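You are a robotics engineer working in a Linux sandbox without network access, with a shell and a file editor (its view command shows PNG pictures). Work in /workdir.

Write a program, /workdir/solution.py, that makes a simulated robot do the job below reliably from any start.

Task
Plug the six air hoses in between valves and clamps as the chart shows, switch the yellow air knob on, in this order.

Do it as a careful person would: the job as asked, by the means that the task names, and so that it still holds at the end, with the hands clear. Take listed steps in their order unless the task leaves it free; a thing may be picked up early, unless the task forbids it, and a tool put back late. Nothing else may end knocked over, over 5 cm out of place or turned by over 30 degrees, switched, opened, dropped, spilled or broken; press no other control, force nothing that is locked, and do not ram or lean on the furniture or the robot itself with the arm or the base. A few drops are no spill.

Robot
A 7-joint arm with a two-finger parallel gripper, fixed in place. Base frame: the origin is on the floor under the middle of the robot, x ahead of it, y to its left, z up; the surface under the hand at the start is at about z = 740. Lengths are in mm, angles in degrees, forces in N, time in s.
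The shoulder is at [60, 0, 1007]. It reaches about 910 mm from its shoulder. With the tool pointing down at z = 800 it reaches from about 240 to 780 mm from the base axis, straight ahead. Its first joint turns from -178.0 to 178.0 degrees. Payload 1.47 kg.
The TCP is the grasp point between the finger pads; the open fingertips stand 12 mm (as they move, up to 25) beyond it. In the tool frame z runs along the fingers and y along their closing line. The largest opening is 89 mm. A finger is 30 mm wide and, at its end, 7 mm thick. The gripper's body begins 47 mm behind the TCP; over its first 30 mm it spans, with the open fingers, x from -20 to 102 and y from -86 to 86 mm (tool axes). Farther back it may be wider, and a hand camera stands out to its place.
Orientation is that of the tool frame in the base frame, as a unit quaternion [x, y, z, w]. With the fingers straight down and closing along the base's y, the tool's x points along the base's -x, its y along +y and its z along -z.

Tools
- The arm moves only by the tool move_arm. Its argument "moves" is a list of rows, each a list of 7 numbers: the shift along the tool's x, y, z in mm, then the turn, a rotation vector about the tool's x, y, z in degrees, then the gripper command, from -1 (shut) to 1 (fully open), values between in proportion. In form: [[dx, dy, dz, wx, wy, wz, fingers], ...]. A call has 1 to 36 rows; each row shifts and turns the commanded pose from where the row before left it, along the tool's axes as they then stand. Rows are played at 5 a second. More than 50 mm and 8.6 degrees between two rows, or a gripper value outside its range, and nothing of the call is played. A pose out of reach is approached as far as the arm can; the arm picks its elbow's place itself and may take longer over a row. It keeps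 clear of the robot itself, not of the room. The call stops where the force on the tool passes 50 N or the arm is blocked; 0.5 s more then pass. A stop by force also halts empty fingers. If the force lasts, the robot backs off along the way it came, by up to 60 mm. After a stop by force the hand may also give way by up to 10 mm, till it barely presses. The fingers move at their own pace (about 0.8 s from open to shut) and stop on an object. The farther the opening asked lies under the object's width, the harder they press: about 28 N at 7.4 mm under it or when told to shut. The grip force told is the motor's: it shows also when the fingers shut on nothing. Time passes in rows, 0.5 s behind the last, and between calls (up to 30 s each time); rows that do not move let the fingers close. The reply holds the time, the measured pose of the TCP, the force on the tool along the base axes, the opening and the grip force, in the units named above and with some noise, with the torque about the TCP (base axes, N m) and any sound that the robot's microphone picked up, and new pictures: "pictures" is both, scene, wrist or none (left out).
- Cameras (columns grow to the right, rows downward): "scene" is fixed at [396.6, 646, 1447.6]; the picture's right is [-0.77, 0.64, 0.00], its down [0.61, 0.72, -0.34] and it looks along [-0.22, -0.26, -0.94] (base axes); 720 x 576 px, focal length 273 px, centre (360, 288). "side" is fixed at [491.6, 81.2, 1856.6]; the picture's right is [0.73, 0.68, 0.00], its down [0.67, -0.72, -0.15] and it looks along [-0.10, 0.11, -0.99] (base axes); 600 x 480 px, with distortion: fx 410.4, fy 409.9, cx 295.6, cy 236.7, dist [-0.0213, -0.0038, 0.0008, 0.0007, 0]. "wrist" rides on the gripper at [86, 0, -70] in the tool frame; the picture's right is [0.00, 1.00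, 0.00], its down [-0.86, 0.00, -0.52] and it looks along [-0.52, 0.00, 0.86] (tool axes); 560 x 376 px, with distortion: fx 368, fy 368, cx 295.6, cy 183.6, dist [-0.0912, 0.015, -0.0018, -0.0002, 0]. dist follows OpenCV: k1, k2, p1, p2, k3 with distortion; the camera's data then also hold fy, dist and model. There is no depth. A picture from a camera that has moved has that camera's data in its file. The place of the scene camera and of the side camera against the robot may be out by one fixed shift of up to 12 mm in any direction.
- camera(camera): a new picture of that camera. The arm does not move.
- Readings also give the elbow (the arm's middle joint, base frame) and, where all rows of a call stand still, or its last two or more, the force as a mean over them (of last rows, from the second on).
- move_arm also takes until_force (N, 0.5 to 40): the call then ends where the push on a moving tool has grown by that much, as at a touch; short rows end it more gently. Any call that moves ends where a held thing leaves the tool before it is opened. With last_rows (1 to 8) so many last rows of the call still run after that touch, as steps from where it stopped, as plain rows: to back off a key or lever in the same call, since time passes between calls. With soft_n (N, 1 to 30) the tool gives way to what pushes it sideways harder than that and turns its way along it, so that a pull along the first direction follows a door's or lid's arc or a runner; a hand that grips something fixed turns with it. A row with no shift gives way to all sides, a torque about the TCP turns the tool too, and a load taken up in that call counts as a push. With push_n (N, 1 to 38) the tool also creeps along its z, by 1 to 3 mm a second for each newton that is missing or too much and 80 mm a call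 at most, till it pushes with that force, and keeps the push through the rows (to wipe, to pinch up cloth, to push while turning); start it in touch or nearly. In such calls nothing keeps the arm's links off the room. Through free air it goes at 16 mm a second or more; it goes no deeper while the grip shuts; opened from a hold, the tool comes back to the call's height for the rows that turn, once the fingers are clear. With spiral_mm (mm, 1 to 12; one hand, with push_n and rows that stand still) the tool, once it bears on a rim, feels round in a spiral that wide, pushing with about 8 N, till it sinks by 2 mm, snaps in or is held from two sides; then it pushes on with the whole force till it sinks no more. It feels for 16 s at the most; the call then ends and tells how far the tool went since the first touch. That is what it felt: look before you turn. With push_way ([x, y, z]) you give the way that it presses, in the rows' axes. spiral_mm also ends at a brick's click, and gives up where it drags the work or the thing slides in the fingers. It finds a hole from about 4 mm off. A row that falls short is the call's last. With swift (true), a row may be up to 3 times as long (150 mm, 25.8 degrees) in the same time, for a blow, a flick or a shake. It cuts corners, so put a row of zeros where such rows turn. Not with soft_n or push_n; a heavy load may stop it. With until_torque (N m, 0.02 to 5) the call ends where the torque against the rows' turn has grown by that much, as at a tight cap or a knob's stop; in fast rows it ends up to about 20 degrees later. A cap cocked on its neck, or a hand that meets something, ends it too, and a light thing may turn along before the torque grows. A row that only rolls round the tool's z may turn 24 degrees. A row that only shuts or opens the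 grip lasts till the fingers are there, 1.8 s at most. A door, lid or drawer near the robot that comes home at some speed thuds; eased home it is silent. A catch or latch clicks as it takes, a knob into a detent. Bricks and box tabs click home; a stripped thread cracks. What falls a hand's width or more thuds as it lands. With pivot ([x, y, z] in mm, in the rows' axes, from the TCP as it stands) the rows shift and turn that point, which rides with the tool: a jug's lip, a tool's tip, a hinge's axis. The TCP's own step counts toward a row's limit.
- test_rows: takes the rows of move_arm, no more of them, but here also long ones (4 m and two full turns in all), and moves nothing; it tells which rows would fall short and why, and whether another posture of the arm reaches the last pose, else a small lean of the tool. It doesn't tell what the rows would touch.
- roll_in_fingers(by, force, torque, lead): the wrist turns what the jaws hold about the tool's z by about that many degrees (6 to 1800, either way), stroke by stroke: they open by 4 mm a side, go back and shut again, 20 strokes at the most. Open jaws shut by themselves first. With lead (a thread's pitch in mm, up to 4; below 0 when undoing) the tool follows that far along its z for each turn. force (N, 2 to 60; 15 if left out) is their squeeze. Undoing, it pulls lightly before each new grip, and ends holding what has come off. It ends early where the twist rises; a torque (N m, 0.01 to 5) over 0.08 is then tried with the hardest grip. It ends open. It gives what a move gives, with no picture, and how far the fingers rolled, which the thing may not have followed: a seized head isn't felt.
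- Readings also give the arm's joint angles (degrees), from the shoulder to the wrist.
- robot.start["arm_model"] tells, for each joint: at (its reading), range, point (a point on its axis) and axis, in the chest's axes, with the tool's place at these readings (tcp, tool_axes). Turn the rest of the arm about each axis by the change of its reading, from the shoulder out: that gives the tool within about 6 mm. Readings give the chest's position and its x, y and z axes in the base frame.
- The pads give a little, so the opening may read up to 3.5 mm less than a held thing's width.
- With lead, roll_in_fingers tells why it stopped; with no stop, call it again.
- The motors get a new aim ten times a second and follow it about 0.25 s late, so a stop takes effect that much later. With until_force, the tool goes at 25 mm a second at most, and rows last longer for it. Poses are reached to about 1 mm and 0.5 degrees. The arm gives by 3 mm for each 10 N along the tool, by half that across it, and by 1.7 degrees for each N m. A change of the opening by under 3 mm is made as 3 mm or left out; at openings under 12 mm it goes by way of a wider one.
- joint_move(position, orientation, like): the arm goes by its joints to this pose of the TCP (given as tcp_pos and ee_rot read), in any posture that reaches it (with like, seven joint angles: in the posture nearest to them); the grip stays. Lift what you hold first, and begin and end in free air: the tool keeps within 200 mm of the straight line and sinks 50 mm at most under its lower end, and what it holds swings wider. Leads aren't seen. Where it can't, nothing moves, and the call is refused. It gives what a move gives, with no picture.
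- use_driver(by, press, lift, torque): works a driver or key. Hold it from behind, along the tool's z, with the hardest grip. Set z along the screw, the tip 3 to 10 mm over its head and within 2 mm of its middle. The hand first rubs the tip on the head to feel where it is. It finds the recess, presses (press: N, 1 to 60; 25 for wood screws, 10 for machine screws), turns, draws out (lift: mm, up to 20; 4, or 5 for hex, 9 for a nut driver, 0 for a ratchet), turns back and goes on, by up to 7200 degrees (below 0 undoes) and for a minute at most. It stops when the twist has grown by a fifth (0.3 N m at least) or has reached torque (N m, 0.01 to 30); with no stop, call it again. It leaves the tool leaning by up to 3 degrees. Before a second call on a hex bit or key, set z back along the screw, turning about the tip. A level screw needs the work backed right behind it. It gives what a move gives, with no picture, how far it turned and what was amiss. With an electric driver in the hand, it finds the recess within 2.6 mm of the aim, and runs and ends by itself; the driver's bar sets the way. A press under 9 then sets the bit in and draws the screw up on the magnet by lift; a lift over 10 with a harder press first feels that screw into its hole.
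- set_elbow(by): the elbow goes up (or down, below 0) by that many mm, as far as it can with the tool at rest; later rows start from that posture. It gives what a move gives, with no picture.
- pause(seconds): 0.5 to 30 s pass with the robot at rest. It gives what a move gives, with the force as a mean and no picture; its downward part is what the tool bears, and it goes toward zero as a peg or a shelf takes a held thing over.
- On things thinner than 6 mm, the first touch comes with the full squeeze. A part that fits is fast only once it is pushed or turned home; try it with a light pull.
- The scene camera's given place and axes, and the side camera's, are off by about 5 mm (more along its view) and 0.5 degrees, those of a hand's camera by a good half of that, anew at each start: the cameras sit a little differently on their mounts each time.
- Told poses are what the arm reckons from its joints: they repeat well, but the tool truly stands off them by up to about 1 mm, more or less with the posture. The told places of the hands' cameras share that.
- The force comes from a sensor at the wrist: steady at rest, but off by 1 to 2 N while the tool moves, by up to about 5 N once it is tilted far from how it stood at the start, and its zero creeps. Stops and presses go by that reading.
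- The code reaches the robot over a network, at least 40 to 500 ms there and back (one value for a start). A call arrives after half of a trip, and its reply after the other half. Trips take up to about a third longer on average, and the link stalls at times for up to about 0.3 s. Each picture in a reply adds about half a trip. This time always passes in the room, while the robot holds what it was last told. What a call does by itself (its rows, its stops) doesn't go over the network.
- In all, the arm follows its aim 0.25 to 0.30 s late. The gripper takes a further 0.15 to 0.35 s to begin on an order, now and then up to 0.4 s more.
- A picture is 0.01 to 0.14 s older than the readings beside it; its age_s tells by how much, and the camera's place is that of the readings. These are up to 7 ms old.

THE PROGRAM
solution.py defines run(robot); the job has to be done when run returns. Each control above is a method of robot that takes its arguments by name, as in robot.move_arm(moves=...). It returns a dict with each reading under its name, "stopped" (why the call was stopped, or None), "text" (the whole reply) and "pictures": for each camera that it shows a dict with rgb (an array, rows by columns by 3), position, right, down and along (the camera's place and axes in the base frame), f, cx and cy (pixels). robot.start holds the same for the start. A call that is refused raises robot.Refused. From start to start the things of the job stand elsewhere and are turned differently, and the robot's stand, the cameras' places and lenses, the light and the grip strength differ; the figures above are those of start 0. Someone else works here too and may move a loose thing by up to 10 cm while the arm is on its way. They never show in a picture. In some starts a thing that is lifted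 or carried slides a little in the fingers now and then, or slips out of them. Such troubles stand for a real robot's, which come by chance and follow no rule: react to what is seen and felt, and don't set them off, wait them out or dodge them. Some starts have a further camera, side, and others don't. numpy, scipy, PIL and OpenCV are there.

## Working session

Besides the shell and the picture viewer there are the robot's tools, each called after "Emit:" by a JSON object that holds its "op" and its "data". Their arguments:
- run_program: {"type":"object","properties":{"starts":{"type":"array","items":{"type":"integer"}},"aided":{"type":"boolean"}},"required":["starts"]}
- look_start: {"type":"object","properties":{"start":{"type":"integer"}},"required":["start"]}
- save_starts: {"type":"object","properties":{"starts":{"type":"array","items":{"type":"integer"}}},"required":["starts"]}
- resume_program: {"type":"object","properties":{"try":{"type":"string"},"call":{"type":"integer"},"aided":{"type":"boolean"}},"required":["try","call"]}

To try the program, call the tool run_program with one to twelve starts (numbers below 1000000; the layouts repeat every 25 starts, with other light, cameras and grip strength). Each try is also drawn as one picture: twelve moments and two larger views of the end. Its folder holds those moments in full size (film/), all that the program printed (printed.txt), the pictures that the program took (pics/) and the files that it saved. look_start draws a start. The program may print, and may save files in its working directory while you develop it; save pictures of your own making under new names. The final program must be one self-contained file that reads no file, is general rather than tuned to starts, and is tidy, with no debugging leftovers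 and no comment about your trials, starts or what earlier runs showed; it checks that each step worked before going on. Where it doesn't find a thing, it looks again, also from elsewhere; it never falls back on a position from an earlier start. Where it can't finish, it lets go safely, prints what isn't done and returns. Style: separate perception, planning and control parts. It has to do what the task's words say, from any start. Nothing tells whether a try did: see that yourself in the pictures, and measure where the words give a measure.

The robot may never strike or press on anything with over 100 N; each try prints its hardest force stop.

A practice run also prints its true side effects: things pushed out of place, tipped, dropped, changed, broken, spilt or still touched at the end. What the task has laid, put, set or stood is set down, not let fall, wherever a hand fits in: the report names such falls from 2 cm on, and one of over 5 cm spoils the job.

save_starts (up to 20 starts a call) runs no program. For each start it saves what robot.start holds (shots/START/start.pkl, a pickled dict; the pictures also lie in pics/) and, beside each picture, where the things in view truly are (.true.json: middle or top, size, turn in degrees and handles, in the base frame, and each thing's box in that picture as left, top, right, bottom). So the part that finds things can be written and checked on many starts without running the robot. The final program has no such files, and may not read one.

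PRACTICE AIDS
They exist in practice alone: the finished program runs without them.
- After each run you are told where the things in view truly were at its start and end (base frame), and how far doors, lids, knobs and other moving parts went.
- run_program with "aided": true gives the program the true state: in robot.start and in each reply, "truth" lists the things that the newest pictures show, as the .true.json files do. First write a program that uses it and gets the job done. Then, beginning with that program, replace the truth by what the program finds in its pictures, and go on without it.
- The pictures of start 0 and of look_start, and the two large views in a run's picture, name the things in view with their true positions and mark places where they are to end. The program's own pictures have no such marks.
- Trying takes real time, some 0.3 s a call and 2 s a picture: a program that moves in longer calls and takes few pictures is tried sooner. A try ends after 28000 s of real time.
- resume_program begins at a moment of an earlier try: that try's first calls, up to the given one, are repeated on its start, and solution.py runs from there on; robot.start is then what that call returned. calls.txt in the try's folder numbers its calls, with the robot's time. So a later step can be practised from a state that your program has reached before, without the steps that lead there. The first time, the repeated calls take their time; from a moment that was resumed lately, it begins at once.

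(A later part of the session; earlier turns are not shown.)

```bash
cd /workdir; cat src/e_plans.py
```

```text
def grip_for(slant, depth):
    """A plug as it lies in the fingers, slanting towards the camera's side.

    One corner of the fingertips reaches past the plug's axis by the depth; the other stays behind
    the collar's face, so that it clears the port.
    """
    s, c = np.sin(np.radians(slant)), np.cos(np.radians(slant))
    axis, under = np.array([s, 0, c]), np.array([-c, 0, s])
    corner = np.array([-15.0, 0, fingertip_z(PLUG_WIDTH)])
    return Plug(corner - depth * under - (3.5 - 30 * s) * axis, axis)


BENCH_GRIP = grip_for(36, 6.5)
FIRM_GRIP = grip_for(36, 11)
LOOSE_END_GRIPS = [(0.0, FIRM_GRIP), (4.0, grip_for(30, 11)), (4.0, grip_for(42, 11)),
                   (15.0, BENCH_GRIP), (25.0, grip_for(52, 11))]
OPENING = 28.0
TWIST = 7.0
LIFT = 330.0
SLACK_SPAN = 250.0
# Where a free plug hangs, by the side on which it lay: (angle from the fingers' lean, reach).
USUAL_HANGS = {1: (-71.0, 67.0), -1: (71.0, 67.0)}


def holding_pose(grip, plug, forward):
    """The tool's pose that has a plug in this grip, with the fingers leaning forward past it."""
    def axes(axis, beyond):
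        beyond = unit(beyond - (beyond @ axis) * axis)
        return np.column_stack([axis, beyond, np.cross(axis, beyond)])

    R = axes(plug.axis, forward) @ axes(grip.axis, UP).T
    return Pose(plug.centre - R @ grip.centre, R)


def crowding(take, beads):
    """How closely the open fingers pass beads on their way down; infinite if they meet one."""
    points = np.stack([take.pose.raised(height).to_local(beads[:, :3]) for height in (0, 6)])
    space = (box_distance(points, finger_boxes(take.opening)) - beads[:, 3]).min()
    return 8 * max(3.5 - space, 0) if space > 1 else np.inf


def tangle_cost(hose):
    """How badly a hose may catch on others when it is lifted by its first plug.

    It comes free best when it lies on top nearest to its bend, and the crossed leg trails. Its own
    other leg stays hooked over the lifted one if it lies across that.
    """
    own = 90.0 * (hose.hooked > 0)
    if not hose.crossed:
        return own
    middle = len(hose.line) // 2
    above = min(hose.crossed, key=lambda crossing: abs(crossing[0] - middle))[1]
    if all(clearly > 0 for _, clearly in hose.crossed):
        return own + 5.0
    held_leg = np.mean([place for place, _ in hose.crossed]) < middle
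    return own + 20.0 + 200.0 * (above < 0) + 100.0 * held_leg


@dataclass
class Take:
    """A way to take a hose and lift it."""
    hose: Hose
    pose: Pose
    opening: float
    width: float
    from_bench: bool = True
    port: tuple = None
    top: Pose = None
    posture: np.ndarray = None

    def lead_in(self, room):
        hover = backed_off(self.pose, 50).raised(15 * self.from_bench)
        return [room.above(hover.raised(30)), hover]


def plan_lift(room, take, near):
    """Add to a take where it lifts the hose, and the posture; returns its cost and last posture."""
    if not np.isfinite(room.brushing([take.pose.raised(3)], take.opening)[0]):
        return None
    u, v, _ = room.panel.to_local((take.hose.line[0] + take.hose.line.mean(axis=0)) / 2)
    heights = [LIFT] if take.from_bench else [LIFT + 170, LIFT + 80, LIFT]
    for height, inward in itertools.product(heights, (0, 60, 120)):
        over = room.place(max(u, -90), v, take.pose.p[2] + height)
        take.top = Pose(over - inward * heading(bearing(over)), take.pose.R)
        found = best_posture(room, take.lead_in(room) + [take.pose, take.pose.raised(80), take.top],
                             near)
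        if found:
            take.posture = found[1]
            return found[0] + 0.1 * inward, found[2]
    return None


def repeat_cost(hose, places):
    """What speaks against a hose that has a plug at some places, above all its first plug."""
    return sum(50 * (distance(place, plug.centre) < 25)
               for place in places for plug in hose.plugs + hose.plugs[:1])


def overhangs(room, plug):
    """Whether a plug lies so far over the bench's edge that it may droop."""
    return room.panel.to_local(plug.centre)[0] < BENCH_FRONT + 6


def plan_pick(room, ends, beads, near):
    """The best of some (cost, hose) to take by its first plug in the grip for plugging; or None."""
    options = []
    for cost, hose in ends:
        take = Take(hose, holding_pose(BENCH_GRIP, hose.plugs[0], -UP), OPENING, PLUG_WIDTH)
        cost += tangle_cost(hose) + crowding(take, beads)
        if (tangle_cost(hose) < 10 and cost < np.inf and not overhangs(room, hose.plugs[0])
                and (lift := plan_lift(room, take, near))):
            options.append((cost + lift[0], take))
    return min(options, key=lambda option: option[0])[1] if options else None


def pinch_pose(spot, towards, lean, bench):
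    """Fingers round a spot, just over the bench, leaning this way with the camera on top."""
    s, c = np.sin(np.radians(lean)), np.cos(np.radians(lean))
    x, z = c * towards + s * UP, s * towards - c * UP
    height = spot[2] - bench - 1
    inward = min(15.0, height / (2 * s + 1e-6))
    held = [inward - 15, 0, fingertip_z(PLUG_WIDTH) - (height - inward * s) / c]
    R = np.column_stack([x, np.cross(z, x), z])
    return Pose(spot - R @ held, R)


def pinch_options(room, hose, beads):
    """Ways to take a hose by its first plug or leg: (cost, take, plug if the leg were stiff)."""
    plug, bench = hose.plugs[0], room.panel.p[2] + BENCH_Z
    spots = [(50.0 * overhangs(room, plug), plug.at(-8), plug, PLUG_WIDTH)]
    for k in () if hose.on_edge else (3, 5, 7, 10, 13, 17):
        along = unit(hose.line[k - 1] - hose.line[k + 1])
        ahead = PLUG_TIP + k * HOSE_LENGTH / (len(hose.line) - 1)
        spots.append((25.0 + k, hose.line[k], Plug(hose.line[k] + ahead * along, along),
                      2 * HOSE_RADIUS))
    options = []
    for (cost, spot, stiff, width), skew, sense, lean in itertools.product(
            spots, (0, -20, 20, -35, 35), (1, -1), (0, 20, 35)):
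        take = Take(hose, pinch_pose(spot, turn(UP, skew) @ stiff.axis * sense, lean, bench),
                    width + 11 + 0.45 * abs(skew), width)
        cost += 0.6 * abs(skew) + 0.2 * lean + crowding(take, beads)
        if (lean or not skew) and cost < np.inf:
            options.append((cost, take, stiff))
    return options


def stub_hose(plug, side=1):
    """A hose of which only one plug is known."""
    return Hose((plug,), plug.at(np.linspace(-PLUG_TIP, -50, 5)), side)


def stray_options(room, plug):
    """Ways to pinch a plug that lies or stands anyhow, or its hose: (cost, take, plug)."""
    hose, options = stub_hose(plug), []
    leans = [(0, 0)] + list(itertools.product((20, 35, 50), HEADINGS[::2]))
    for (cost, station, width), (lean, angle), flip, aside in itertools.product(
            ((0, -9, PLUG_WIDTH), (25, -32, 2 * HOSE_RADIUS)), leans, (1, -1), (-9, 0, 9)):
        z = room.way(angle, lean)
        y = flip * unit(np.cross(z, plug.axis))
        R = np.column_stack([np.cross(y, z), y, z])
        pose = Pose(plug.at(station) - R @ [aside, 0, fingertip_z(width) - 6], R)
        if abs(z @ plug.axis) < 0.87 and abs(y[2]) < 0.4:
            take = Take(hose, pose, width + 12, width, from_bench=False)
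            brushed = room.brushing([pose.raised(1.5), backed_off(pose, 30)], take.opening).max()
            if np.isfinite(brushed):
                options.append((cost + 0.3 * lean + abs(aside) + brushed, take, plug))
    return options


# How a hose comes to lie when it is lowered by a plug: along that plug, and towards the other leg.
LAID_HOSE = along_line(np.array([[25.0, 0], [-100, 0], [-160, 10], [-185, 45], [-160, 80],
                                 [-100, 95], [25, 115]]), np.arange(0, 6.01, 0.1))


def laid_line(plug, side):
    angle = bearing(plug.axis)
    return plug.centre + LAID_HOSE @ [heading(angle), heading(angle + 90 * side)]


def laying_places(room, hose, half, others):
    """Where to lay a hose's first plug so that it is easy to pick: (cost, plug), best first.

    A twisted hose may swing out straight as it comes down, and needs the bench under it for that.
    """
    places, wanted = [], np.array([80, 70, 30] if hose.untwisted else [110, 110, 110])
    for u, v, off in itertools.product(range(-100, 151, 25), range(225, 551, 25),
                                       (0, 20, -20, 40, -40, 60, -60, 80, -80)):
        centre = room.place(u, half * v, LYING_Z)
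        plug = Plug(centre, heading(bearing(centre - SHOULDER) + off))
        line = laid_line(plug, hose.side)
        local = room.panel.to_local(line)
        margins = np.array([local[:, 0].min() - BENCH_FRONT + 20, local[-1, 0] - BENCH_FRONT - 30,
                            room.open_distance(line + 40 * UP).min()])
        if margins.min() < 30:
            continue
        apart = distance(line[:, None], others[:, :3]).min(axis=1, initial=100.0)
        if apart[:7].min() > 26:
            cost = (1.5 * np.sum(apart < 15) + 25 * (apart[-3:].min() < 30) + 0.15 * abs(off)
                    + 0.1 * abs(distance(centre[:2], SHOULDER[:2]) - 520)
                    + 0.2 * np.maximum(wanted - margins, 0).sum())
            overhang = BENCH_FRONT + 215 - room.panel.to_local(plug.at(-140))[0]
            cost += 0 if hose.untwisted else 0.6 * max(overhang, 0) + 2 * max(overhang - 40, 0)
            places.append((cost, plug))
    return sorted(places, key=lambda place: place[0])


def plan_laying(room, take, stiff, places, near):
    """How the hand sets down the plug of a take: (cost, poses, posture) or None.

    A hose that may hang askew is drawn sideways on the way, or its legs could stay together.
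    """
    grip = stiff.to_local(take.pose)
    drawn = 0 if take.hose.untwisted and take.width == PLUG_WIDTH else 60 * take.hose.side
    for cost, plug in places[::3]:
        down, pick = (holding_pose(hold, plug, -UP) for hold in (grip, BENCH_GRIP))
        if take.from_bench:
            swing = turn(UP, bearing(plug.axis) - bearing(stiff.axis))
            down = take.pose.turned(swing, stiff.centre).shifted(plug.centre - stiff.centre)
        lowest = down.to_world(hand_points(take.width, 200)[0])[:, 2].min()
        down = down.raised(room.panel.p[2] + BENCH_Z + 1 - lowest)
        over = down.shifted(drawn * np.cross(UP, plug.axis))
        way = [over.raised(LIFT), over.raised(70), down.raised(30), down]
        if room.reach_cost(way[0]) + room.reach_cost(pick) < 70 and np.isfinite(
                room.brushing([way[1], down.raised(3), pick.raised(3)], OPENING).sum()):
            found = best_posture(room, way, near)
            if found and best_posture(room, [pick, pick.raised(LIFT)], near):
                return cost + found[0], way, found[1]
    return None


def plan_fetch(room, options, beads, half, near):
    """The best of some (cost, take, plug) to lay a hose ready on one half of the bench.

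    Returns the take, and the poses and the posture for laying it down; or None.
    """
    plans, places = [], {}
    for cost, take, stiff in sorted(options, key=lambda option: option[0]):
        if plans and (len(plans) > 3 or cost > min(plan[0] for plan in plans) - 30):
            break
        lift = plan_lift(room, take, near)
        if lift is None:
            continue
        if id(take.hose) not in places:
            own = bench_beads([take.hose], take.hose.plugs)
            others = beads[distance(beads[:, None], own).min(axis=1) > 0.1]
            places[id(take.hose)] = laying_places(room, take.hose, half, others)
        laying = plan_laying(room, take, stiff, places[id(take.hose)], lift[1])
        if laying:
            plans.append((cost + lift[0] + laying[0], take, *laying[1:]))
    return min(plans, key=lambda plan: plan[0])[1:] if plans else None


def plan_nudge(room, hose, sense, near):
    """How the shut fingers push over a hose that stands on edge: (poses, posture) or None."""
    along, options = hose.plugs[0].axis, []
    aside, spot = sense * np.cross(UP, along), hose.line[len(hose.line) // 3]
    for flip, lean in itertools.product((1, -1), (0, 25)):
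        pose = pinch_pose(spot, flip * along, lean, room.panel.p[2] + BENCH_Z).raised(8)
        start, end = pose.shifted(-45 * aside), pose.shifted(65 * aside)
        way = [room.above(start.raised(80)), start, end, room.above(end.raised(80))]
        if (np.isfinite(room.brushing(densified(way), 0.0).sum())
                and (found := best_posture(room, way, near))):
            options.append((found[0] + lean, way, found[1]))
    return min(options, key=lambda option: option[0])[1:] if options else None


def bench_beads(hoses, plugs):
    return np.vstack([np.empty((0, 4))] + [hose_beads(hose.line) for hose in hoses]
                     + [plug_beads(plug) for plug in plugs])


def approach_costs(room, poses, beads=()):
    """For each pose at a plug, the cost of getting there and away again."""
    costs = room.brushing([pose.raised(2) for pose in poses], OPENING, beads)
    for k in np.nonzero(np.isfinite(costs))[0]:
        way = densified([poses[k], *room.way_out(poses[k])], 30)
        costs[k] = (max(costs[k], *room.brushing(way[1:], OPENING, beads))
                    + room.trouble_cost(poses[k])
                    + max(room.reach_cost(way[0]), room.reach_cost(way[-1])) / 2)
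    return costs


def seating_options(room, grip, port, first=None):
    """Ways to put a plug into a port, given the hose's first port if that is in: (cost, pose)."""
    plug = room.seated_plug(port)
    own = beside_hand(arch_beads(room.seated_plug(first), plug)) if first else ()
    poses = [holding_pose(grip, plug, room.way(angle)) for angle in HEADINGS]
    twisted = sum(room.brushing([pose.turned(turn(UP, angle), plug.centre).raised(2)
                                 for pose in poses], PLUG_WIDTH) for angle in (TWIST, -TWIST))
    costs = approach_costs(room, poses, own)
    return [(cost, pose) for cost, other, pose in zip(costs, twisted, poses)
            if np.isfinite(cost + other)]


def second_seatings(room, first, port, grips=LOOSE_END_GRIPS):
    """A hose's second port, and for each grip the ways to put its plug in."""
    return port, [(grip, [(cost + extra, seat)
                          for cost, seat in seating_options(room, grip, port, first)])
                  for extra, grip in grips]


def carrying_ways(room, plug, first, port):
    """Ways round a hose's first port for its second plug: {angle swept: [(cost, places)]}."""
    anchor = room.seated_plug(first)
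    ends = np.array([plug.centre, room.seated_plug(port).centre]) - anchor.centre
    start, shares, ways = bearing(ends[0]), np.linspace(0, 1, 13), {}
    short = wrapped(bearing(ends[1]) - start)
    sweeps = [sweep for sweep in (short, short - 360 * np.sign(short)) if abs(sweep) < 230]
    for sweep, out, up in itertools.product(sweeps, (0, 35, 70, -35), (55, 110, 170, 230)):
        radii = np.linspace(*np.hypot(*ends.T[:2]), len(shares)) + out * np.sin(np.pi * shares)
        if not out or 55 < radii[len(radii) // 2] <= radii.max() < 225:
            heights = np.sqrt(np.clip(SLACK_SPAN ** 2 - radii ** 2, 55 ** 2, up ** 2))
            places = [anchor.centre + radius * heading(start + share * sweep) + height * UP
                      for share, radius, height in zip(shares, radii, heights)]
            pressed = max(room.pressing(anchor, Plug(place, -UP)) for place in places)
            cost = 0.7 * pressed + 0.1 * (abs(out) + up) + 0.2 * abs(sweep)
            ways.setdefault(sweep, []).append((cost, places))
    return {sweep: sorted(found, key=lambda way: way[0])[:6] for sweep, found in ways.items()}


@dataclass(eq=False)
class Transfer:
    """A way to bring a hose's loose plug to its port."""
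    cost: float
    grip: Plug
    take: Pose
    seat: Pose
    places: list
    swivel: float
    tilt: np.ndarray
    posture: np.ndarray = None

    def carry(self):
        """Where the tool is at the places and how it is turned, as the plug comes upright."""
        left = np.linspace(1, 0, len(self.places))[:, None]
        R = (Rotation.from_rotvec(ramp(left, 0.3, 1) * self.tilt, degrees=True)
             * Rotation.from_rotvec(-left * self.swivel * UP, degrees=True)).as_matrix()
        return self.places - R @ self.seat.R @ self.grip.centre, R @ self.seat.R

    def path(self):
        return [self.take, *map(Pose, *self.carry()), self.seat]

    def within_reach(self):
        p, R = self.carry()
        return spare_reach(np.einsum("ni,nij->nj", SHOULDER - p, R)).min() > 5


def transfer_options(room, plug, first, grip, seatings, ways):
    """Transfers in one grip, in groups that differ only in their way through the air.

    The hand never passes under the hose's arch, which would wind that round it. Twisting the hose
    or turning the hand far costs extra.
    """
    inward = bearing(room.seated_plug(first).centre - plug.centre)
    own = beside_hand(room.loose_arches.get(first, arch_beads(room.seated_plug(first), plug)))
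    hinge, tilt = unit(np.cross(-UP, plug.axis)), angle_between(-UP, plug.axis)
    takes = [holding_pose(grip, plug, turn(hinge, tilt) @ heading(yaw)) for yaw in HEADINGS]
    groups = []
    for cost, take, yaw in zip(approach_costs(room, takes, own), takes, HEADINGS):
        for (extra, seat), sweep in itertools.product(seatings, ways):
            twist = wrapped(bearing(seat.R[:, 2]) - inward - sweep) - wrapped(yaw - inward)
            total = cost + extra + 0.2 * max(abs(twist) - 45, 0) + 0.1 * abs(sweep + twist)
            if np.isfinite(total):
                groups.append([Transfer(total + detour, grip, take, seat, places, sweep + twist,
                                        tilt * hinge * (tilt > 12))
                               for detour, places in ways[sweep]])
    return groups


def plan_transfer(room, plug, first, seatings, near, limit=600.0, patience=150):
    """The best transfer for a loose plug, given the port and each grip's seatings; or None."""
    port, by_grip = seatings
    ways, best = carrying_ways(room, plug, first, port), None
    groups = [group for grip, seats in by_grip
              for group in transfer_options(room, plug, first, grip, seats, ways)]
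    groups = ([option for option in group if option.within_reach()]
              for group in sorted(groups, key=lambda group: group[0].cost))
    for group in itertools.islice(filter(None, groups), patience):
        if group[0].cost + 20 > limit:
            break
        for option in group:
            brushed = room.brushing(densified(option.path(), 60)[1:-1], PLUG_WIDTH).max()
            option.cost += brushed
            if brushed < 5:
                break
        option = min(group[:group.index(option) + 1], key=lambda other: other.cost)
        path = room.way_out(option.take)[::-1] + option.path() + room.way_out(option.seat)
        found = best_posture(room, path, near) if option.cost + 20 < limit else None
        if found and option.cost + found[0] / 3 < limit:
            option.cost, option.posture = option.cost + found[0] / 3, found[1]
            best, limit = option, option.cost
    return best


@dataclass
class Placing:
    """A way to put in a hose's first plug.

    The hose comes down a little aside, so that its free plug touches open ground and is then
    dragged to where it stands.
    """
    cost: float
    ports: tuple
    seat: Pose
    aside: np.ndarray
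    landing: Plug
    posture: np.ndarray = None
    transfer_cost: float = 0.0

    def way_in(self, room):
        over = self.seat.shifted(self.aside)
        return [room.above(over.raised(360)), over.raised(240), over.raised(70),
                self.seat.raised(50)]

    def path(self, room):
        return self.way_in(room) + [self.seat] + room.way_out(self.seat)


def landing_cost(room, spots):
    """How likely a plug that comes down at one of these spots is to be out of the hand's reach."""
    u, v, _ = room.panel.to_local(spots).T
    tall = [box for box in room.parts if box[5] > 760] + [CLAMP_ROW]
    space = np.minimum.reduce([box_distance(np.column_stack([u, v, 0 * u + 765]), tall),
                               u - BENCH_FRONT, CHART_FOOT - u])
    return 250 * ramp(space, 34, 0).mean()


def placing_for(room, ports, seat, hang):
    """The placing that goes with a way to seat the first plug and with how its hose hangs."""
    held, angle = room.seated_plug(ports[0]), bearing(seat.R[:, 2]) + hang[0]
    spots = np.array([held.centre + share * hang[1] * heading(angle + off)
                      for share in (1, 0.82, 1.18) for off in (0, -22, 22)])
    cost, off = min((0.6 * landing_cost(room, spots + 6 * heading(angle + off)) + 0.1 * abs(off)
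                     + 0.4 * landing_cost(room, spots + 30 * heading(angle + off)), off)
                    for off in (0, 45, -45, 90, -90))
    u, v, _ = room.panel.to_local(spots[0] + 6 * heading(angle + off))
    floor = 750 if box_distance(np.array([u, v, 745]), PANEL_PARTS[:1]) < 0 else BENCH_Z
    placing = Placing(cost, ports, seat, 32 * heading(angle + off),
                      Plug(room.place(u, v, floor + PLUG_TIP), -UP))
    placing.cost += (room.brushing(densified(placing.way_in(room)[1:], 50), PLUG_WIDTH).max()
                     + 0.5 * room.pressing(held, placing.landing)
                     + sum(100 * (distance(place, placing.landing.centre) < 40)
                           for place in room.tried_landings))
    return placing


def plan_placings(room, ports, grip, hangs, near):
    """The best placing for each of some ways in which the hose may hang, under the same keys."""
    seconds = {order: second_seatings(room, *order, LOOSE_END_GRIPS[:1])
               for order in (ports, ports[::-1])}
    firsts = [(cost, order, seat) for order in seconds
              for cost, seat in seating_options(room, grip, order[0])]
    best = {}
    for key, hang in hangs.items():
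        options, limit = [], 600
        for cost, order, seat in firsts:
            options.append(placing_for(room, order, seat, hang))
            options[-1].cost += cost
        for placing in sorted(options, key=lambda option: option.cost):
            found = placing.cost + 50 < limit and best_posture(room, placing.path(room), near)
            if found:
                rest = plan_transfer(room, placing.landing, placing.ports[0],
                                     seconds[placing.ports], found[2], limit - placing.cost, 30)
                if rest:
                    placing.cost, placing.posture = placing.cost + rest.cost, found[1]
                    placing.transfer_cost = rest.cost
                    best[key], limit = placing, placing.cost
    return best


def rated_ends(hoses, placings):
    """Each hose from either plug, with how much worse than the best it is to begin there."""
    ends = [end for hose in hoses for end in (hose, hose.reversed())]
    costs = [placings[end.side].cost + 6 * end.warp if end.side in placings else np.inf
             for end in ends]
    return [(min(cost - min(costs), 200.0), end) for cost, end in zip(costs, ends)]


def hiding_place(room, port):
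    """Where the loose plug of a port's hose would be hardest to see."""
    spots = [room.seated_plug(port).centre + 95 * heading(angle) - 25 * UP for angle in HEADINGS]
    return Plug(max(spots, key=lambda spot: landing_cost(
        room, spot + np.array([30 * heading(angle) for angle in HEADINGS]))), -UP)


def plan_replugging(room, ports, first, near):
    """How to pull out a hose's first plug and place it anew, turned: (take, placing) or None."""
    plug, arch = room.seated_plug(first), room.loose_arches[first]
    poses = [holding_pose(FIRM_GRIP, plug, room.way(angle)) for angle in HEADINGS]
    costs, loose = approach_costs(room, poses, beside_hand(arch[::-1])), arch[-1, :3] - plug.centre
    takes = {}
    for k in np.argsort(costs)[:np.isfinite(costs).sum()]:
        take = Take(stub_hose(plug), poses[k], OPENING, PLUG_WIDTH, False, first)
        if len(takes) < 4 and plan_lift(room, take, near):
            takes[k] = take
    hangs = {k: (bearing(loose) - bearing(poses[k].R[:, 2]), np.clip(np.hypot(*loose[:2]), 66, 120))
             for k in takes}
    emptied = copy.deepcopy(room)
    emptied.unseat(first)
    placings = plan_placings(emptied, ports, FIRM_GRIP, hangs, near)
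    best = min(placings, key=lambda k: costs[k] + placings[k].cost, default=None)
    return None if best is None else (takes[best], placings[best])


def plan_order(chart):
    """The pairs of ports by the hoses' names, in an order that keeps the later ports within reach.

    The middle clamp comes first, and a blue hose before the longer red one that arches past it.
    """
    links = sorted(chart.items(), key=lambda link: (abs(CLAMPS[link[1]]), -CLAMPS[link[1]]))
    return {f"the {colour} hose {valve}-{clamp}": ((valve, colour), (clamp, colour))
            for group in (links[:2], links[2:]) for colour in ("blue", "red")
            for valve, clamp in group}


def plan_exits(room, pose, opening):
    """Ways from a plug into open air that differ in where they rise, the clearest first."""
    exits = []
    for back, aside in itertools.product((70, 120, 170), (0, 40, -40)):
        out = backed_off(pose, back).shifted(aside * pose.R[:, 1])
        way = [backed_off(pose, 40), out, room.above(out)]
        cost = (room.brushing(densified(way, 45), opening).max() + room.reach_cost(out) / 2
                + 0.3 * (back + abs(aside)))
        exits.append((cost, way))
    return [way for cost, way in sorted(exits, key=lambda way: way[0]) if np.isfinite(cost)]


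def plan_knob(room, angle, goal, near):
    """How to turn the knob from an angle to another: (way in, poses, posture) or None."""
    top, options, best, limit = room.panel.to_world(KNOB), [], None, np.inf
    room = copy.copy(room)
    room.parts = PANEL_PARTS
    turns = np.linspace(0, goal - angle + 3 * np.sign(goal - angle), 8)
    for flip, lean, roll in itertools.product((0, 180), (0, 15, 30, 45, 60, 70), (0, 180)):
        hold = pinch_pose(top - 7 * UP, room.way(angle + flip), lean, top[2] - 17)
        hold = hold.turned(turn(hold.R[:, 2], roll), hold.p)
        poses = [hold.turned(turn(UP, part), top) for part in turns]
        options.append((room.brushing(poses, OPENING).max() + 0.5 * lean
                        + room.trouble_cost(hold), poses))
    for cost, poses in sorted(options, key=lambda option: option[0]):
        if cost + 20 >= limit:
            break
        ways = [plan_exits(room, pose, OPENING) for pose in (poses[0], poses[-1])]
        path = ways[0][0][::-1] + poses + ways[1][0] if all(ways) else None
        if found := path and best_posture(room, path, near):
            cost += found[0] + room.brushing(densified(path), OPENING).max()
            if cost < limit:
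                best, limit = (path[:3], poses, found[1]), cost
    return best
```

```bash
cd /workdir; cat src/g_job.py
```

```text
# =================================================================================================
# The job
# =================================================================================================

MOST_TRIES = 14
SURE = 0.72


class Job:
    """The steps of the job, and what is known of how far it has come."""

    def __init__(self, robot):
        self.arm = Arm(robot)
        self.overviews = {name: View(picture) for name, picture in robot.start["pictures"].items()}
        self.room = None
        self.last_seen, self.laid, self.missed = {}, [], []
        self.placings, self.transfer_cost = {}, 0.0
        self.failures = Counter()
        self.hoses, self.air = {}, OFF

    def look_from(self, poses):
        """A picture from the easiest of some (penalty, pose), or None if none can be reached."""
        for posture in best_viewpoints(self.room, poses, self.arm.joints)[:3]:
            try:
                self.arm.travel_to(self.room, posture)
            except Refusal:
                continue
            if self.arm.opening < FULL_GAP:
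                self.arm.set_fingers(FULL_GAP)
            return self.arm.look()
        return None

    def look_down_at(self, u, v, z, reach, rolls):
        """A picture from above of a place in the panel's frame, turned by one of the rolls."""
        room = self.room
        return self.look_from([
            (tilt + 10 * k, looking_pose(room.place(u, v, z), room.way(0, tilt), reach,
                                         room.way(roll)))
            for k, roll in enumerate(rolls) for tilt in (0, 10, 20, 30)])

    def find_panel(self):
        """Find the panel, and learn from it how the wrist camera is set."""
        guesses = sorted(map(guess_panel, self.overviews.values()), key=lambda guess: -guess[0])
        sweep = [panel_frame(*(500 * heading(angle)), angle) for angle in (0, 45, -45)]
        for guess in [frame for _, frame in guesses] + sweep:
            room = self.room = Room(guess)
            views = [self.look_down_at(20, 0, 790, 380, (-60, 60, -120, 120))]
            if views[0] is None:
                continue
            guess = guess_panel(views[0])[1]
            if len(find_rings(views[0], guess)) < 6:
                continue
            room.panel = fit_panel(views, guess)[0]
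            self.arm.white = plate_white(views[0], room.panel)
            for side in (1, -1):
                views.append(self.look_from([
                    (abs(angle - 90) / 3, looking_pose(room.place(10, 0, 790), room.way(
                        -side * angle, 25), 250, room.way(-side * angle)))
                    for angle in (45, 60, 75, 90)]))
            room.panel, self.arm.mount = fit_panel([view for view in views if view], room.panel)
            self.arm.panel = room.panel
            return
        raise Setback("the panel was not found")

    def find_chart(self):
        """Read from the chart behind the panel which clamp each valve feeds."""
        room = self.room
        for v, reach in ((130, 430), (40, 480), (220, 480), (130, 370)):
            view = self.look_from([
                (0, looking_pose(room.place(250, v, 880), room.way(0, tilt), reach, sense * UP))
                for sense in (1, -1) for tilt in (45, 55)])
            if view and (chart := read_chart(view, room.panel)):
                return chart
        raise Setback("the chart could not be read")

    def half_of(self, colour):
        """On which side of the panel (1 or -1 along v) the hoses of a colour belong."""
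        def tint(side):
            area = level_grid(self.room.panel, np.arange(-200.0, 150, 3),
                              side * np.arange(210.0, 480, 3), LYING_Z)
            return sum(view.sample(view.maps[colour], area).sum()
                       for view in self.overviews.values())

        return max((1, -1), key=tint)

    def loose_hoses(self, colour):
        """How many hoses of a colour are in no port."""
        started = [*self.room.loose_arches, *(ports[0] for ports in self.room.arches)]
        return len(VALVES) - sum(tint == colour for _, tint in started)

    def survey_bench(self, colour):
        """Look for the hoses of a colour beside the panel; returns them and all plugs seen.

        The looks go to where hoses were last, to plugs whose hose is not yet traced, and further.
        """
        room, half = self.room, self.half_of(colour)
        usual = [room.place(u, half * v, LYING_Z) for u, v in (
            (0, 340), (-40, 445), (-130, 355), (130, 355), (0, 255), (0, 535), (0, -340))]
        hoses, plugs, views, seen = [], [], [], []
        while len(hoses) < min(self.loose_hoses(colour), len(VALVES) if len(seen) < 4 else 1):
            odd = [plug.at(-70) for plug in plugs if not any(plug in hose.plugs for hose in hoses)]
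            spots = [spot for spot in odd + self.last_seen.get(colour, []) + usual
                     if all(distance(spot, other) > 55 for other in seen)]
            if not spots:
                break
            seen.append(spots[0])
            u, v, _ = room.panel.to_local(spots[0])
            outward = 1 if v > 0 else -1
            if view := self.look_down_at(u, v - 65 * outward, LYING_Z, 460,
                                         -outward * np.array([90, 70, 110])):
                views.append(view)
                hoses, plugs = find_hoses(views, colour, room.panel)
        return hoses, plugs

    def remember(self, colour, lines):
        """Aim the next looks for a colour's hoses at these lines: at all, then at each."""
        self.last_seen[colour] = [(points.min(axis=0) + points.max(axis=0)) / 2
                                  for points in ([np.vstack(lines), *lines] if lines else [])]

    def look_round(self, place, views, reach=410):
        """Add to some pictures of a place one from another side."""
        view = self.look_from(side_views(self.room, place, views, reach))
        if not (view or views):
            raise Setback("the camera cannot get a view of the panel")
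        return views + [view] if view else views

    def survey_panel(self, height):
        views = []
        for _ in range(3):
            views = self.look_round(self.room.place(20, 0, height), views, 440)
        return views

    def find_strays(self, colour, hoses):
        """The loose plugs of a colour on and near the panel that belong to none of these hoses."""
        room, known = self.room, bench_beads([], [plug for hose in hoses for plug in hose.plugs])
        plugs = find_loose_plugs(self.survey_panel(800), colour, room.panel, room.seated,
                                 (BENCH_FRONT, 270, -215, 215, 700, 1000))
        return [plug for sureness, plug in plugs
                if sureness > SURE and distance(known[:, :3], plug.centre).min(initial=99) > 12]

    def fetch_stray(self, colour, strays, hoses, plugs):
        """Lay a hose where it can be picked, by one of some plugs; tell if one did."""
        options = [(cost + repeat_cost(take.hose, self.missed) / 5, take, plug)
                   for stray in strays[:4] for cost, take, plug in stray_options(self.room, stray)]
        return self.fetch(colour, options, hoses, plugs)

    def grasp(self, colour, take):
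        """Take hold of a hose and lift it; returns its first plug in the tool's frame."""
        arm, room, plug, pose = self.arm, self.room, take.hose.plugs[0], take.pose
        arm.travel_to(room, take.posture)
        arm.set_fingers(take.opening)
        arm.go(take.lead_in(room)[-1])
        if take.from_bench and take.width == PLUG_WIDTH:
            seen, fit = fit_plug([arm.look()], colour, plug, room.panel, (0.02, 0.02, 5, 0.01, 1))
            if fit < 0.55 or distance(seen.centre, plug.centre) > 8:
                raise Setback("the hose is not where it was seen")
            swing = turn(UP, bearing(seen.axis) - bearing(plug.axis))
            pose = pose.turned(swing, plug.centre).shifted((seen.centre - plug.centre) * [1, 1, 0])
            plug = seen
        try:
            if take.from_bench:
                plug = Plug(plug.centre + arm.settle_on_bench(pose) * UP, plug.axis)
            else:
                arm.reach_round(pose)
            arm.shut_on(take.width)
        except Setback:
            self.missed.append(plug.centre)
            raise
        held = plug.to_local(arm.pose)
        if take.port:
            arm.pull_out(plug.centre)
            room.unseat(take.port)
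        if take.from_bench:
            arm.go(pose.raised(60), take.top, step=22)
        else:
            arm.creep(pose.raised(80), take.top)
        return held

    def set_down(self, way, opening):
        """Lower the held hose through some poses, and let go of it near the last one."""
        arm = self.arm
        arm.go(*way[:-1], step=22)
        arm.feel(way[-1].raised(-4), 3, step=3.5)
        arm.set_fingers(opening)
        arm.go(self.room.above(arm.pose.raised(90)))

    def fetch(self, colour, options, hoses, plugs):
        """Lay a hose where it can be picked, by one of some ways to take it; tell if one did."""
        plan = plan_fetch(self.room, options, bench_beads(hoses, plugs), self.half_of(colour),
                          self.arm.joints)
        if plan:
            take, way, posture = plan
            self.remember(colour, [hose.line for hose in hoses])
            held = self.grasp(colour, take)
            self.arm.travel_to(self.room, posture, held)
            self.set_down(way, take.width + 14)
            laid = held.to_world(way[-1])
            self.laid.append(laid.centre)
            self.remember(colour, [laid_line(laid, take.hose.side)]
                          + [hose.line for hose in hoses if hose is not take.hose])
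        return plan is not None

    def nudge(self, colour, hoses, sense):
        """Push a hose aside, where the fingers fit round none."""
        for hose, way in itertools.product(hoses, (sense, -sense)):
            if plan := plan_nudge(self.room, hose, way, self.arm.joints):
                (_, start, end, out), posture = plan
                self.arm.travel_to(self.room, posture)
                self.arm.set_fingers(0.0)
                self.arm.go(start.raised(30))
                self.arm.creep(start, end)
                self.arm.go(out)
                return
        raise Setback(f"no {colour} hose " + ("can be taken" if hoses else "was found"))

    def choose_take(self, colour, placings):
        """A way to pick a hose for plugging, once one has been moved to allow it where need be."""
        room = self.room
        for moved in range(6):
            hoses, plugs = self.survey_bench(colour)
            if len(hoses) < self.loose_hoses(colour):
                strays = self.find_strays(colour, hoses) or ([] if hoses or moved > 1 else plugs)
                if self.fetch_stray(colour, strays, hoses, plugs):
                    continue
            beads = bench_beads(hoses, plugs)
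            ends = [(cost + repeat_cost(end, self.missed) / 2, end)
                    for cost, end in rated_ends(hoses, placings)]
            suited = [(cost + 80 * (not end.untwisted), end) for cost, end in ends
                      if end.side in placings]
            suited = [(cost, end) for cost, end in suited if cost < 15 + 25 * moved]
            if not hoses:
                suited = [(0.0, stub_hose(plug, side)) for plug in plugs for side in placings]
            if take := plan_pick(room, suited, beads, self.arm.joints):
                self.remember(colour, [hose.line for hose in hoses
                                       if take.hose.plugs[0] not in hose.plugs])
                return take
            options = [(cost * end.untwisted + extra + tangle_cost(end)
                        + repeat_cost(end, self.laid + self.missed), take, stiff)
                       for cost, end in ends
                       for extra, take, stiff in pinch_options(room, end, beads)]
            if not (self.fetch(colour, options, hoses, plugs) or hoses and self.fetch_stray(
                    colour, self.find_strays(colour, []), hoses, plugs)):
                self.nudge(colour, hoses, (-1) ** moved)
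        raise Setback(f"no {colour} hose came to lie so that it can be picked")

    def seat_plug(self, colour, port, grip, seat):
        """Put the plug that is held over its port into it."""
        arm, room = self.arm, self.room
        seen, fit = fit_held_plug(arm.look(), colour, grip, room.panel)
        if fit < 0.5:
            raise Setback("the plug does not lie well in the fingers")
        home = room.seated_plug(port)
        seat = holding_pose(seen, home, leaning(seat))
        seat = arm.enter_port(seat, home.centre)
        snapped = arm.push_home(seat, home.centre)
        deep = arm.pose.p[2] - seat.p[2] < 2
        arm.ease()
        if deep and not snapped and arm.resists(seat.R[:, 1]):
            arm.set_fingers(OPENING)
            seat = holding_pose(FIRM_GRIP, home, leaning(seat))
            arm.reach_round(seat.raised(5))
            arm.shut_on(PLUG_WIDTH)
            snapped = arm.push_home(seat, home.centre)
            arm.ease()
        if not (snapped or deep and arm.resists(UP)):
            raise Setback("the plug did not go home")

    def withdraw(self):
        """Let go and get into open air, by another way if the hand catches on a hose."""
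        arm = self.arm
        arm.set_fingers(max(arm.opening, OPENING))
        if self.room.air_around(arm.joints) > 0:
            return
        start = arm.pose
        for way in plan_exits(self.room, start, arm.opening)[:5]:
            try:
                return arm.creep(*way)
            except Setback:
                passed = [pose for pose in way[:-1] if pose.p[2] < arm.pose.p[2] - 5]
                arm.play(passed[::-1] or way[:1], step=15)
        arm.play([self.room.above(arm.pose.raised(30))], step=15)

    def place(self, colour, take, placing):
        """Take a hose and put its first plug in; if that fails, lay it back on the bench."""
        arm, room = self.arm, self.room
        grip = pinched(self.grasp(colour, take))
        way, first = placing.way_in(room), placing.ports[0]
        try:
            found = best_posture(room, placing.path(room), arm.joints)
            arm.travel_to(room, found[1] if found else placing.posture, grip)
            arm.go(way[1], step=22)
            arm.wait(2)
            arm.go(*way[2:], step=12)
            self.seat_plug(colour, first, grip, placing.seat)
        except Setback:
            if arm.holding and take.from_bench:
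                arm.creep(arm.pose.raised(20), *(pose for pose in way[::-1]
                                                 if pose.p[2] > arm.pose.p[2] + 20))
                if back := best_posture(room, [take.top, take.pose], arm.joints):
                    arm.travel_to(room, back[1], grip)
                    self.set_down([take.pose.raised(30), take.pose], OPENING)
            raise
        room.seat_first(first, placing.landing)
        self.transfer_cost = placing.transfer_cost
        self.withdraw()

    def plug_in_first(self, colour, ports):
        """Take a hose from the bench and plug it into one of its two ports."""
        room, state = self.room, (ports, frozenset(self.room.seated))
        while not self.placings.get(state):
            self.placings[state] = plan_placings(room, ports, BENCH_GRIP, USUAL_HANGS,
                                                 self.arm.joints)
            if not (self.placings[state] or room.let_yield()):
                raise DeadEnd("the ports cannot be reached")
        take = self.choose_take(colour, self.placings[state])
        self.place(colour, take, self.placings[state][take.hose.side])

    def replug(self, colour, ports, first):
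        """Put a hose's first plug in anew, so that the other comes to stand elsewhere."""
        plan = plan_replugging(self.room, ports, first, self.arm.joints)
        if plan is None:
            raise Setback("the hose cannot be taken out again")
        self.place(colour, *plan)
        self.room.tried_landings.append(plan[1].landing.centre)

    def find_loose_end(self, colour, first):
        """The free plug of the hose in a port, that hose's line if it shows, and the pictures."""
        room, (u, v, _), fixed = self.room, PORTS[first], self.room.seated_plug(first)
        likely = room.loose_arches[first][-1, :3] - PLUG_TIP * UP
        views = self.look_round(likely, self.look_round(likely, []))
        for reach in (190, 250, 320):
            views = self.look_round(likely, views, 410 + max(reach - 210, 0))
            zone = (u - reach, u + reach, v - reach, v + reach, 700, 1000)
            found = find_loose_plugs(views, colour, room.panel, room.seated, zone)
            for _, plug in found:
                line = trace_arch(views, colour, fixed, plug, arch_beads(fixed, plug)[:, :3])
                if line is not None:
                    return plug, line, views
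        for sureness, plug in found:
            if sureness > SURE and plug.axis[2] < -0.4:
                return plug, None, views
        hidden = arch_beads(fixed, hiding_place(room, first))
        room.loose_arches[first] = np.vstack([room.loose_arches[first], hidden[OWN_LEG:]])
        raise DeadEnd("the loose plug was not found")

    def plug_in_second(self, colour, first, port, limit):
        """Take the free plug of a begun hose and put it in; if that fails, carry it back."""
        arm, room = self.arm, self.room
        plug, line, views = self.find_loose_end(colour, first)
        room.seat_first(first, plug, line)
        seatings = second_seatings(room, first, port)
        plan = plan_transfer(room, plug, first, seatings, arm.joints, limit)
        if plan is None:
            raise DeadEnd("the loose plug stands where it cannot be taken")
        arm.travel_to(room, plan.posture)
        arm.set_fingers(OPENING)
        arm.go(backed_off(plan.take), step=25)
        plug, fit = fit_plug(views + [arm.look()], colour, plug, room.panel)
        if fit < 0.55:
            raise Setback("the loose plug is not where it was seen")
        take, carry = holding_pose(plan.grip, plug, plan.take.R[:, 2]), plan.path()[1:-1]
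        arm.reach_round(take)
        arm.shut_on(PLUG_WIDTH)
        grip = pinched(plug.to_local(arm.pose))
        try:
            arm.creep(*carry, plan.seat.raised(50))
            self.seat_plug(colour, port, grip, plan.seat)
        except Setback:
            if arm.holding:
                reached = np.argmin([distance(pose.p, arm.pose.p) for pose in carry])
                arm.play([arm.pose.raised(25), *carry[reached::-1]], step=15, spin=6)
                arm.feel(take.raised(-4), 3, step=3.5)
            raise
        room.seat_second(first, port)
        self.withdraw()

    def recover(self):
        """Set down what the hand may still hold, and get clear."""
        arm = self.arm
        if arm.holding:
            arm.feel(arm.pose.raised(BENCH_Z - arm.pose.p[2]), 3, step=5)
        self.withdraw()

    def attempt(self, name, step, *arguments):
        """Try a step; after a setback get clear, or give up if it has failed too often."""
        try:
            return step(*arguments)
        except Setback as setback:
            print(f"Setback at {name}: {setback}")
            self.failures[name] += 1
            self.room.troubles.append(self.arm.pose)
            self.recover()
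            if self.failures[name] >= MOST_TRIES:
                raise
            return setback

    def connect(self, name, ports):
        """Take a hose's next step, and start it anew if its second plug will not go in."""
        room, colour = self.room, ports[0][1]
        if not room.seated.intersection(ports):
            setback = self.attempt(name, self.plug_in_first, colour, ports)
            if isinstance(setback, DeadEnd):
                raise setback
            return
        first, second = sorted(ports, key=room.seated.__contains__, reverse=True)
        for _ in range(3):
            limit = max(320, self.transfer_cost + 80) + 50 * self.failures[name]
            setback = self.attempt(name, self.plug_in_second, colour, first, second, limit)
            if setback is None or second in room.seated:
                return
            if isinstance(setback, DeadEnd):
                break
        self.attempt(name, self.replug, colour, ports, first)

    def inspect_panel(self):
        """Look whether all plugs are still in, and how the finished hoses arch."""
        room, views = self.room, self.survey_panel(840)
        gone = [port for port in sorted(room.seated)
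                if any(shows_no_plug(view, room.seated_plug(port)) for view in views)]
        for port in gone:
            room.unseat(port)
        for ports, beads in room.arches.items():
            line = trace_arch(views, ports[0][1], *map(room.seated_plug, ports), beads[:, :3])
            if line is not None:
                room.arches[ports] = loose_beads(line, 8)
        if gone:
            raise Setback(f"no plug shows in {gone}")

    def read_knob(self):
        """The knob's angle, from a side where no hose hides its mark."""
        for u, v in ((0, 0), (-50, -50), (50, -50), (-50, 50), (0, -90)):
            view = self.look_down_at(KNOB[0] + u, KNOB[1] + v, KNOB[2], 300, (90, 45, 135, 180))
            angle = knob_angle(view, self.room.panel) if view else None
            if angle is not None:
                return angle
        raise Setback("the knob was not seen")

    def switch_air(self, goal):
        """Turn the air knob to on or off, and see that its mark points there."""
        arm, room = self.arm, self.room
        self.air = self.read_knob()
        if self.air == goal:
            return
        plan = plan_knob(room, self.air, goal, arm.joints)
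        if plan is None:
            raise Setback("the knob cannot be reached")
        way, poses, posture = plan
        arm.travel_to(room, posture)
        arm.set_fingers(OPENING)
        arm.creep(*way[1:])
        arm.reach_round(poses[0])
        self.air = None
        arm.shut_on(KNOB_WIDTH)
        arm.play(poses[1:], spin=3, until_torque=0.8)
        self.withdraw()
        self.air = self.read_knob()
        if self.air != goal:
            raise Setback("the knob did not turn all the way")

    def open_hoses(self):
        """The hoses that are not in yet, one that has been begun first."""
        seated = self.room.seated if self.room else set()
        return sorted((name for name, ports in self.hoses.items() if not seated.issuperset(ports)),
                      key=lambda name: seated.isdisjoint(self.hoses[name]))

    def do(self):
        """Plug in the hoses, only ever with the air off; then switch it on."""
        self.find_panel()
        self.hoses = plan_order(self.find_chart())
        while (names := self.open_hoses()) or self.air != ON:
            if names and self.air == OFF:
                self.connect(names[0], self.hoses[names[0]])
            else:
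                self.attempt("the air knob", self.switch_air, OFF if names else ON)
            if self.arm.heard("pop") or not self.room.loose_arches:
                self.attempt("the check", self.inspect_panel)


def run(robot):
    job = Job(robot)
    try:
        job.do()
        print("Done: six hoses are plugged in and the air is on.")
    except Setback as setback:
        undone = job.open_hoses() if job.hoses else ["all six hoses"]
        undone += ["the air knob"] * (job.air != ON)
        print(f"Gave up, as {setback}. Not done: {', '.join(undone) or 'the last check'}.")
```

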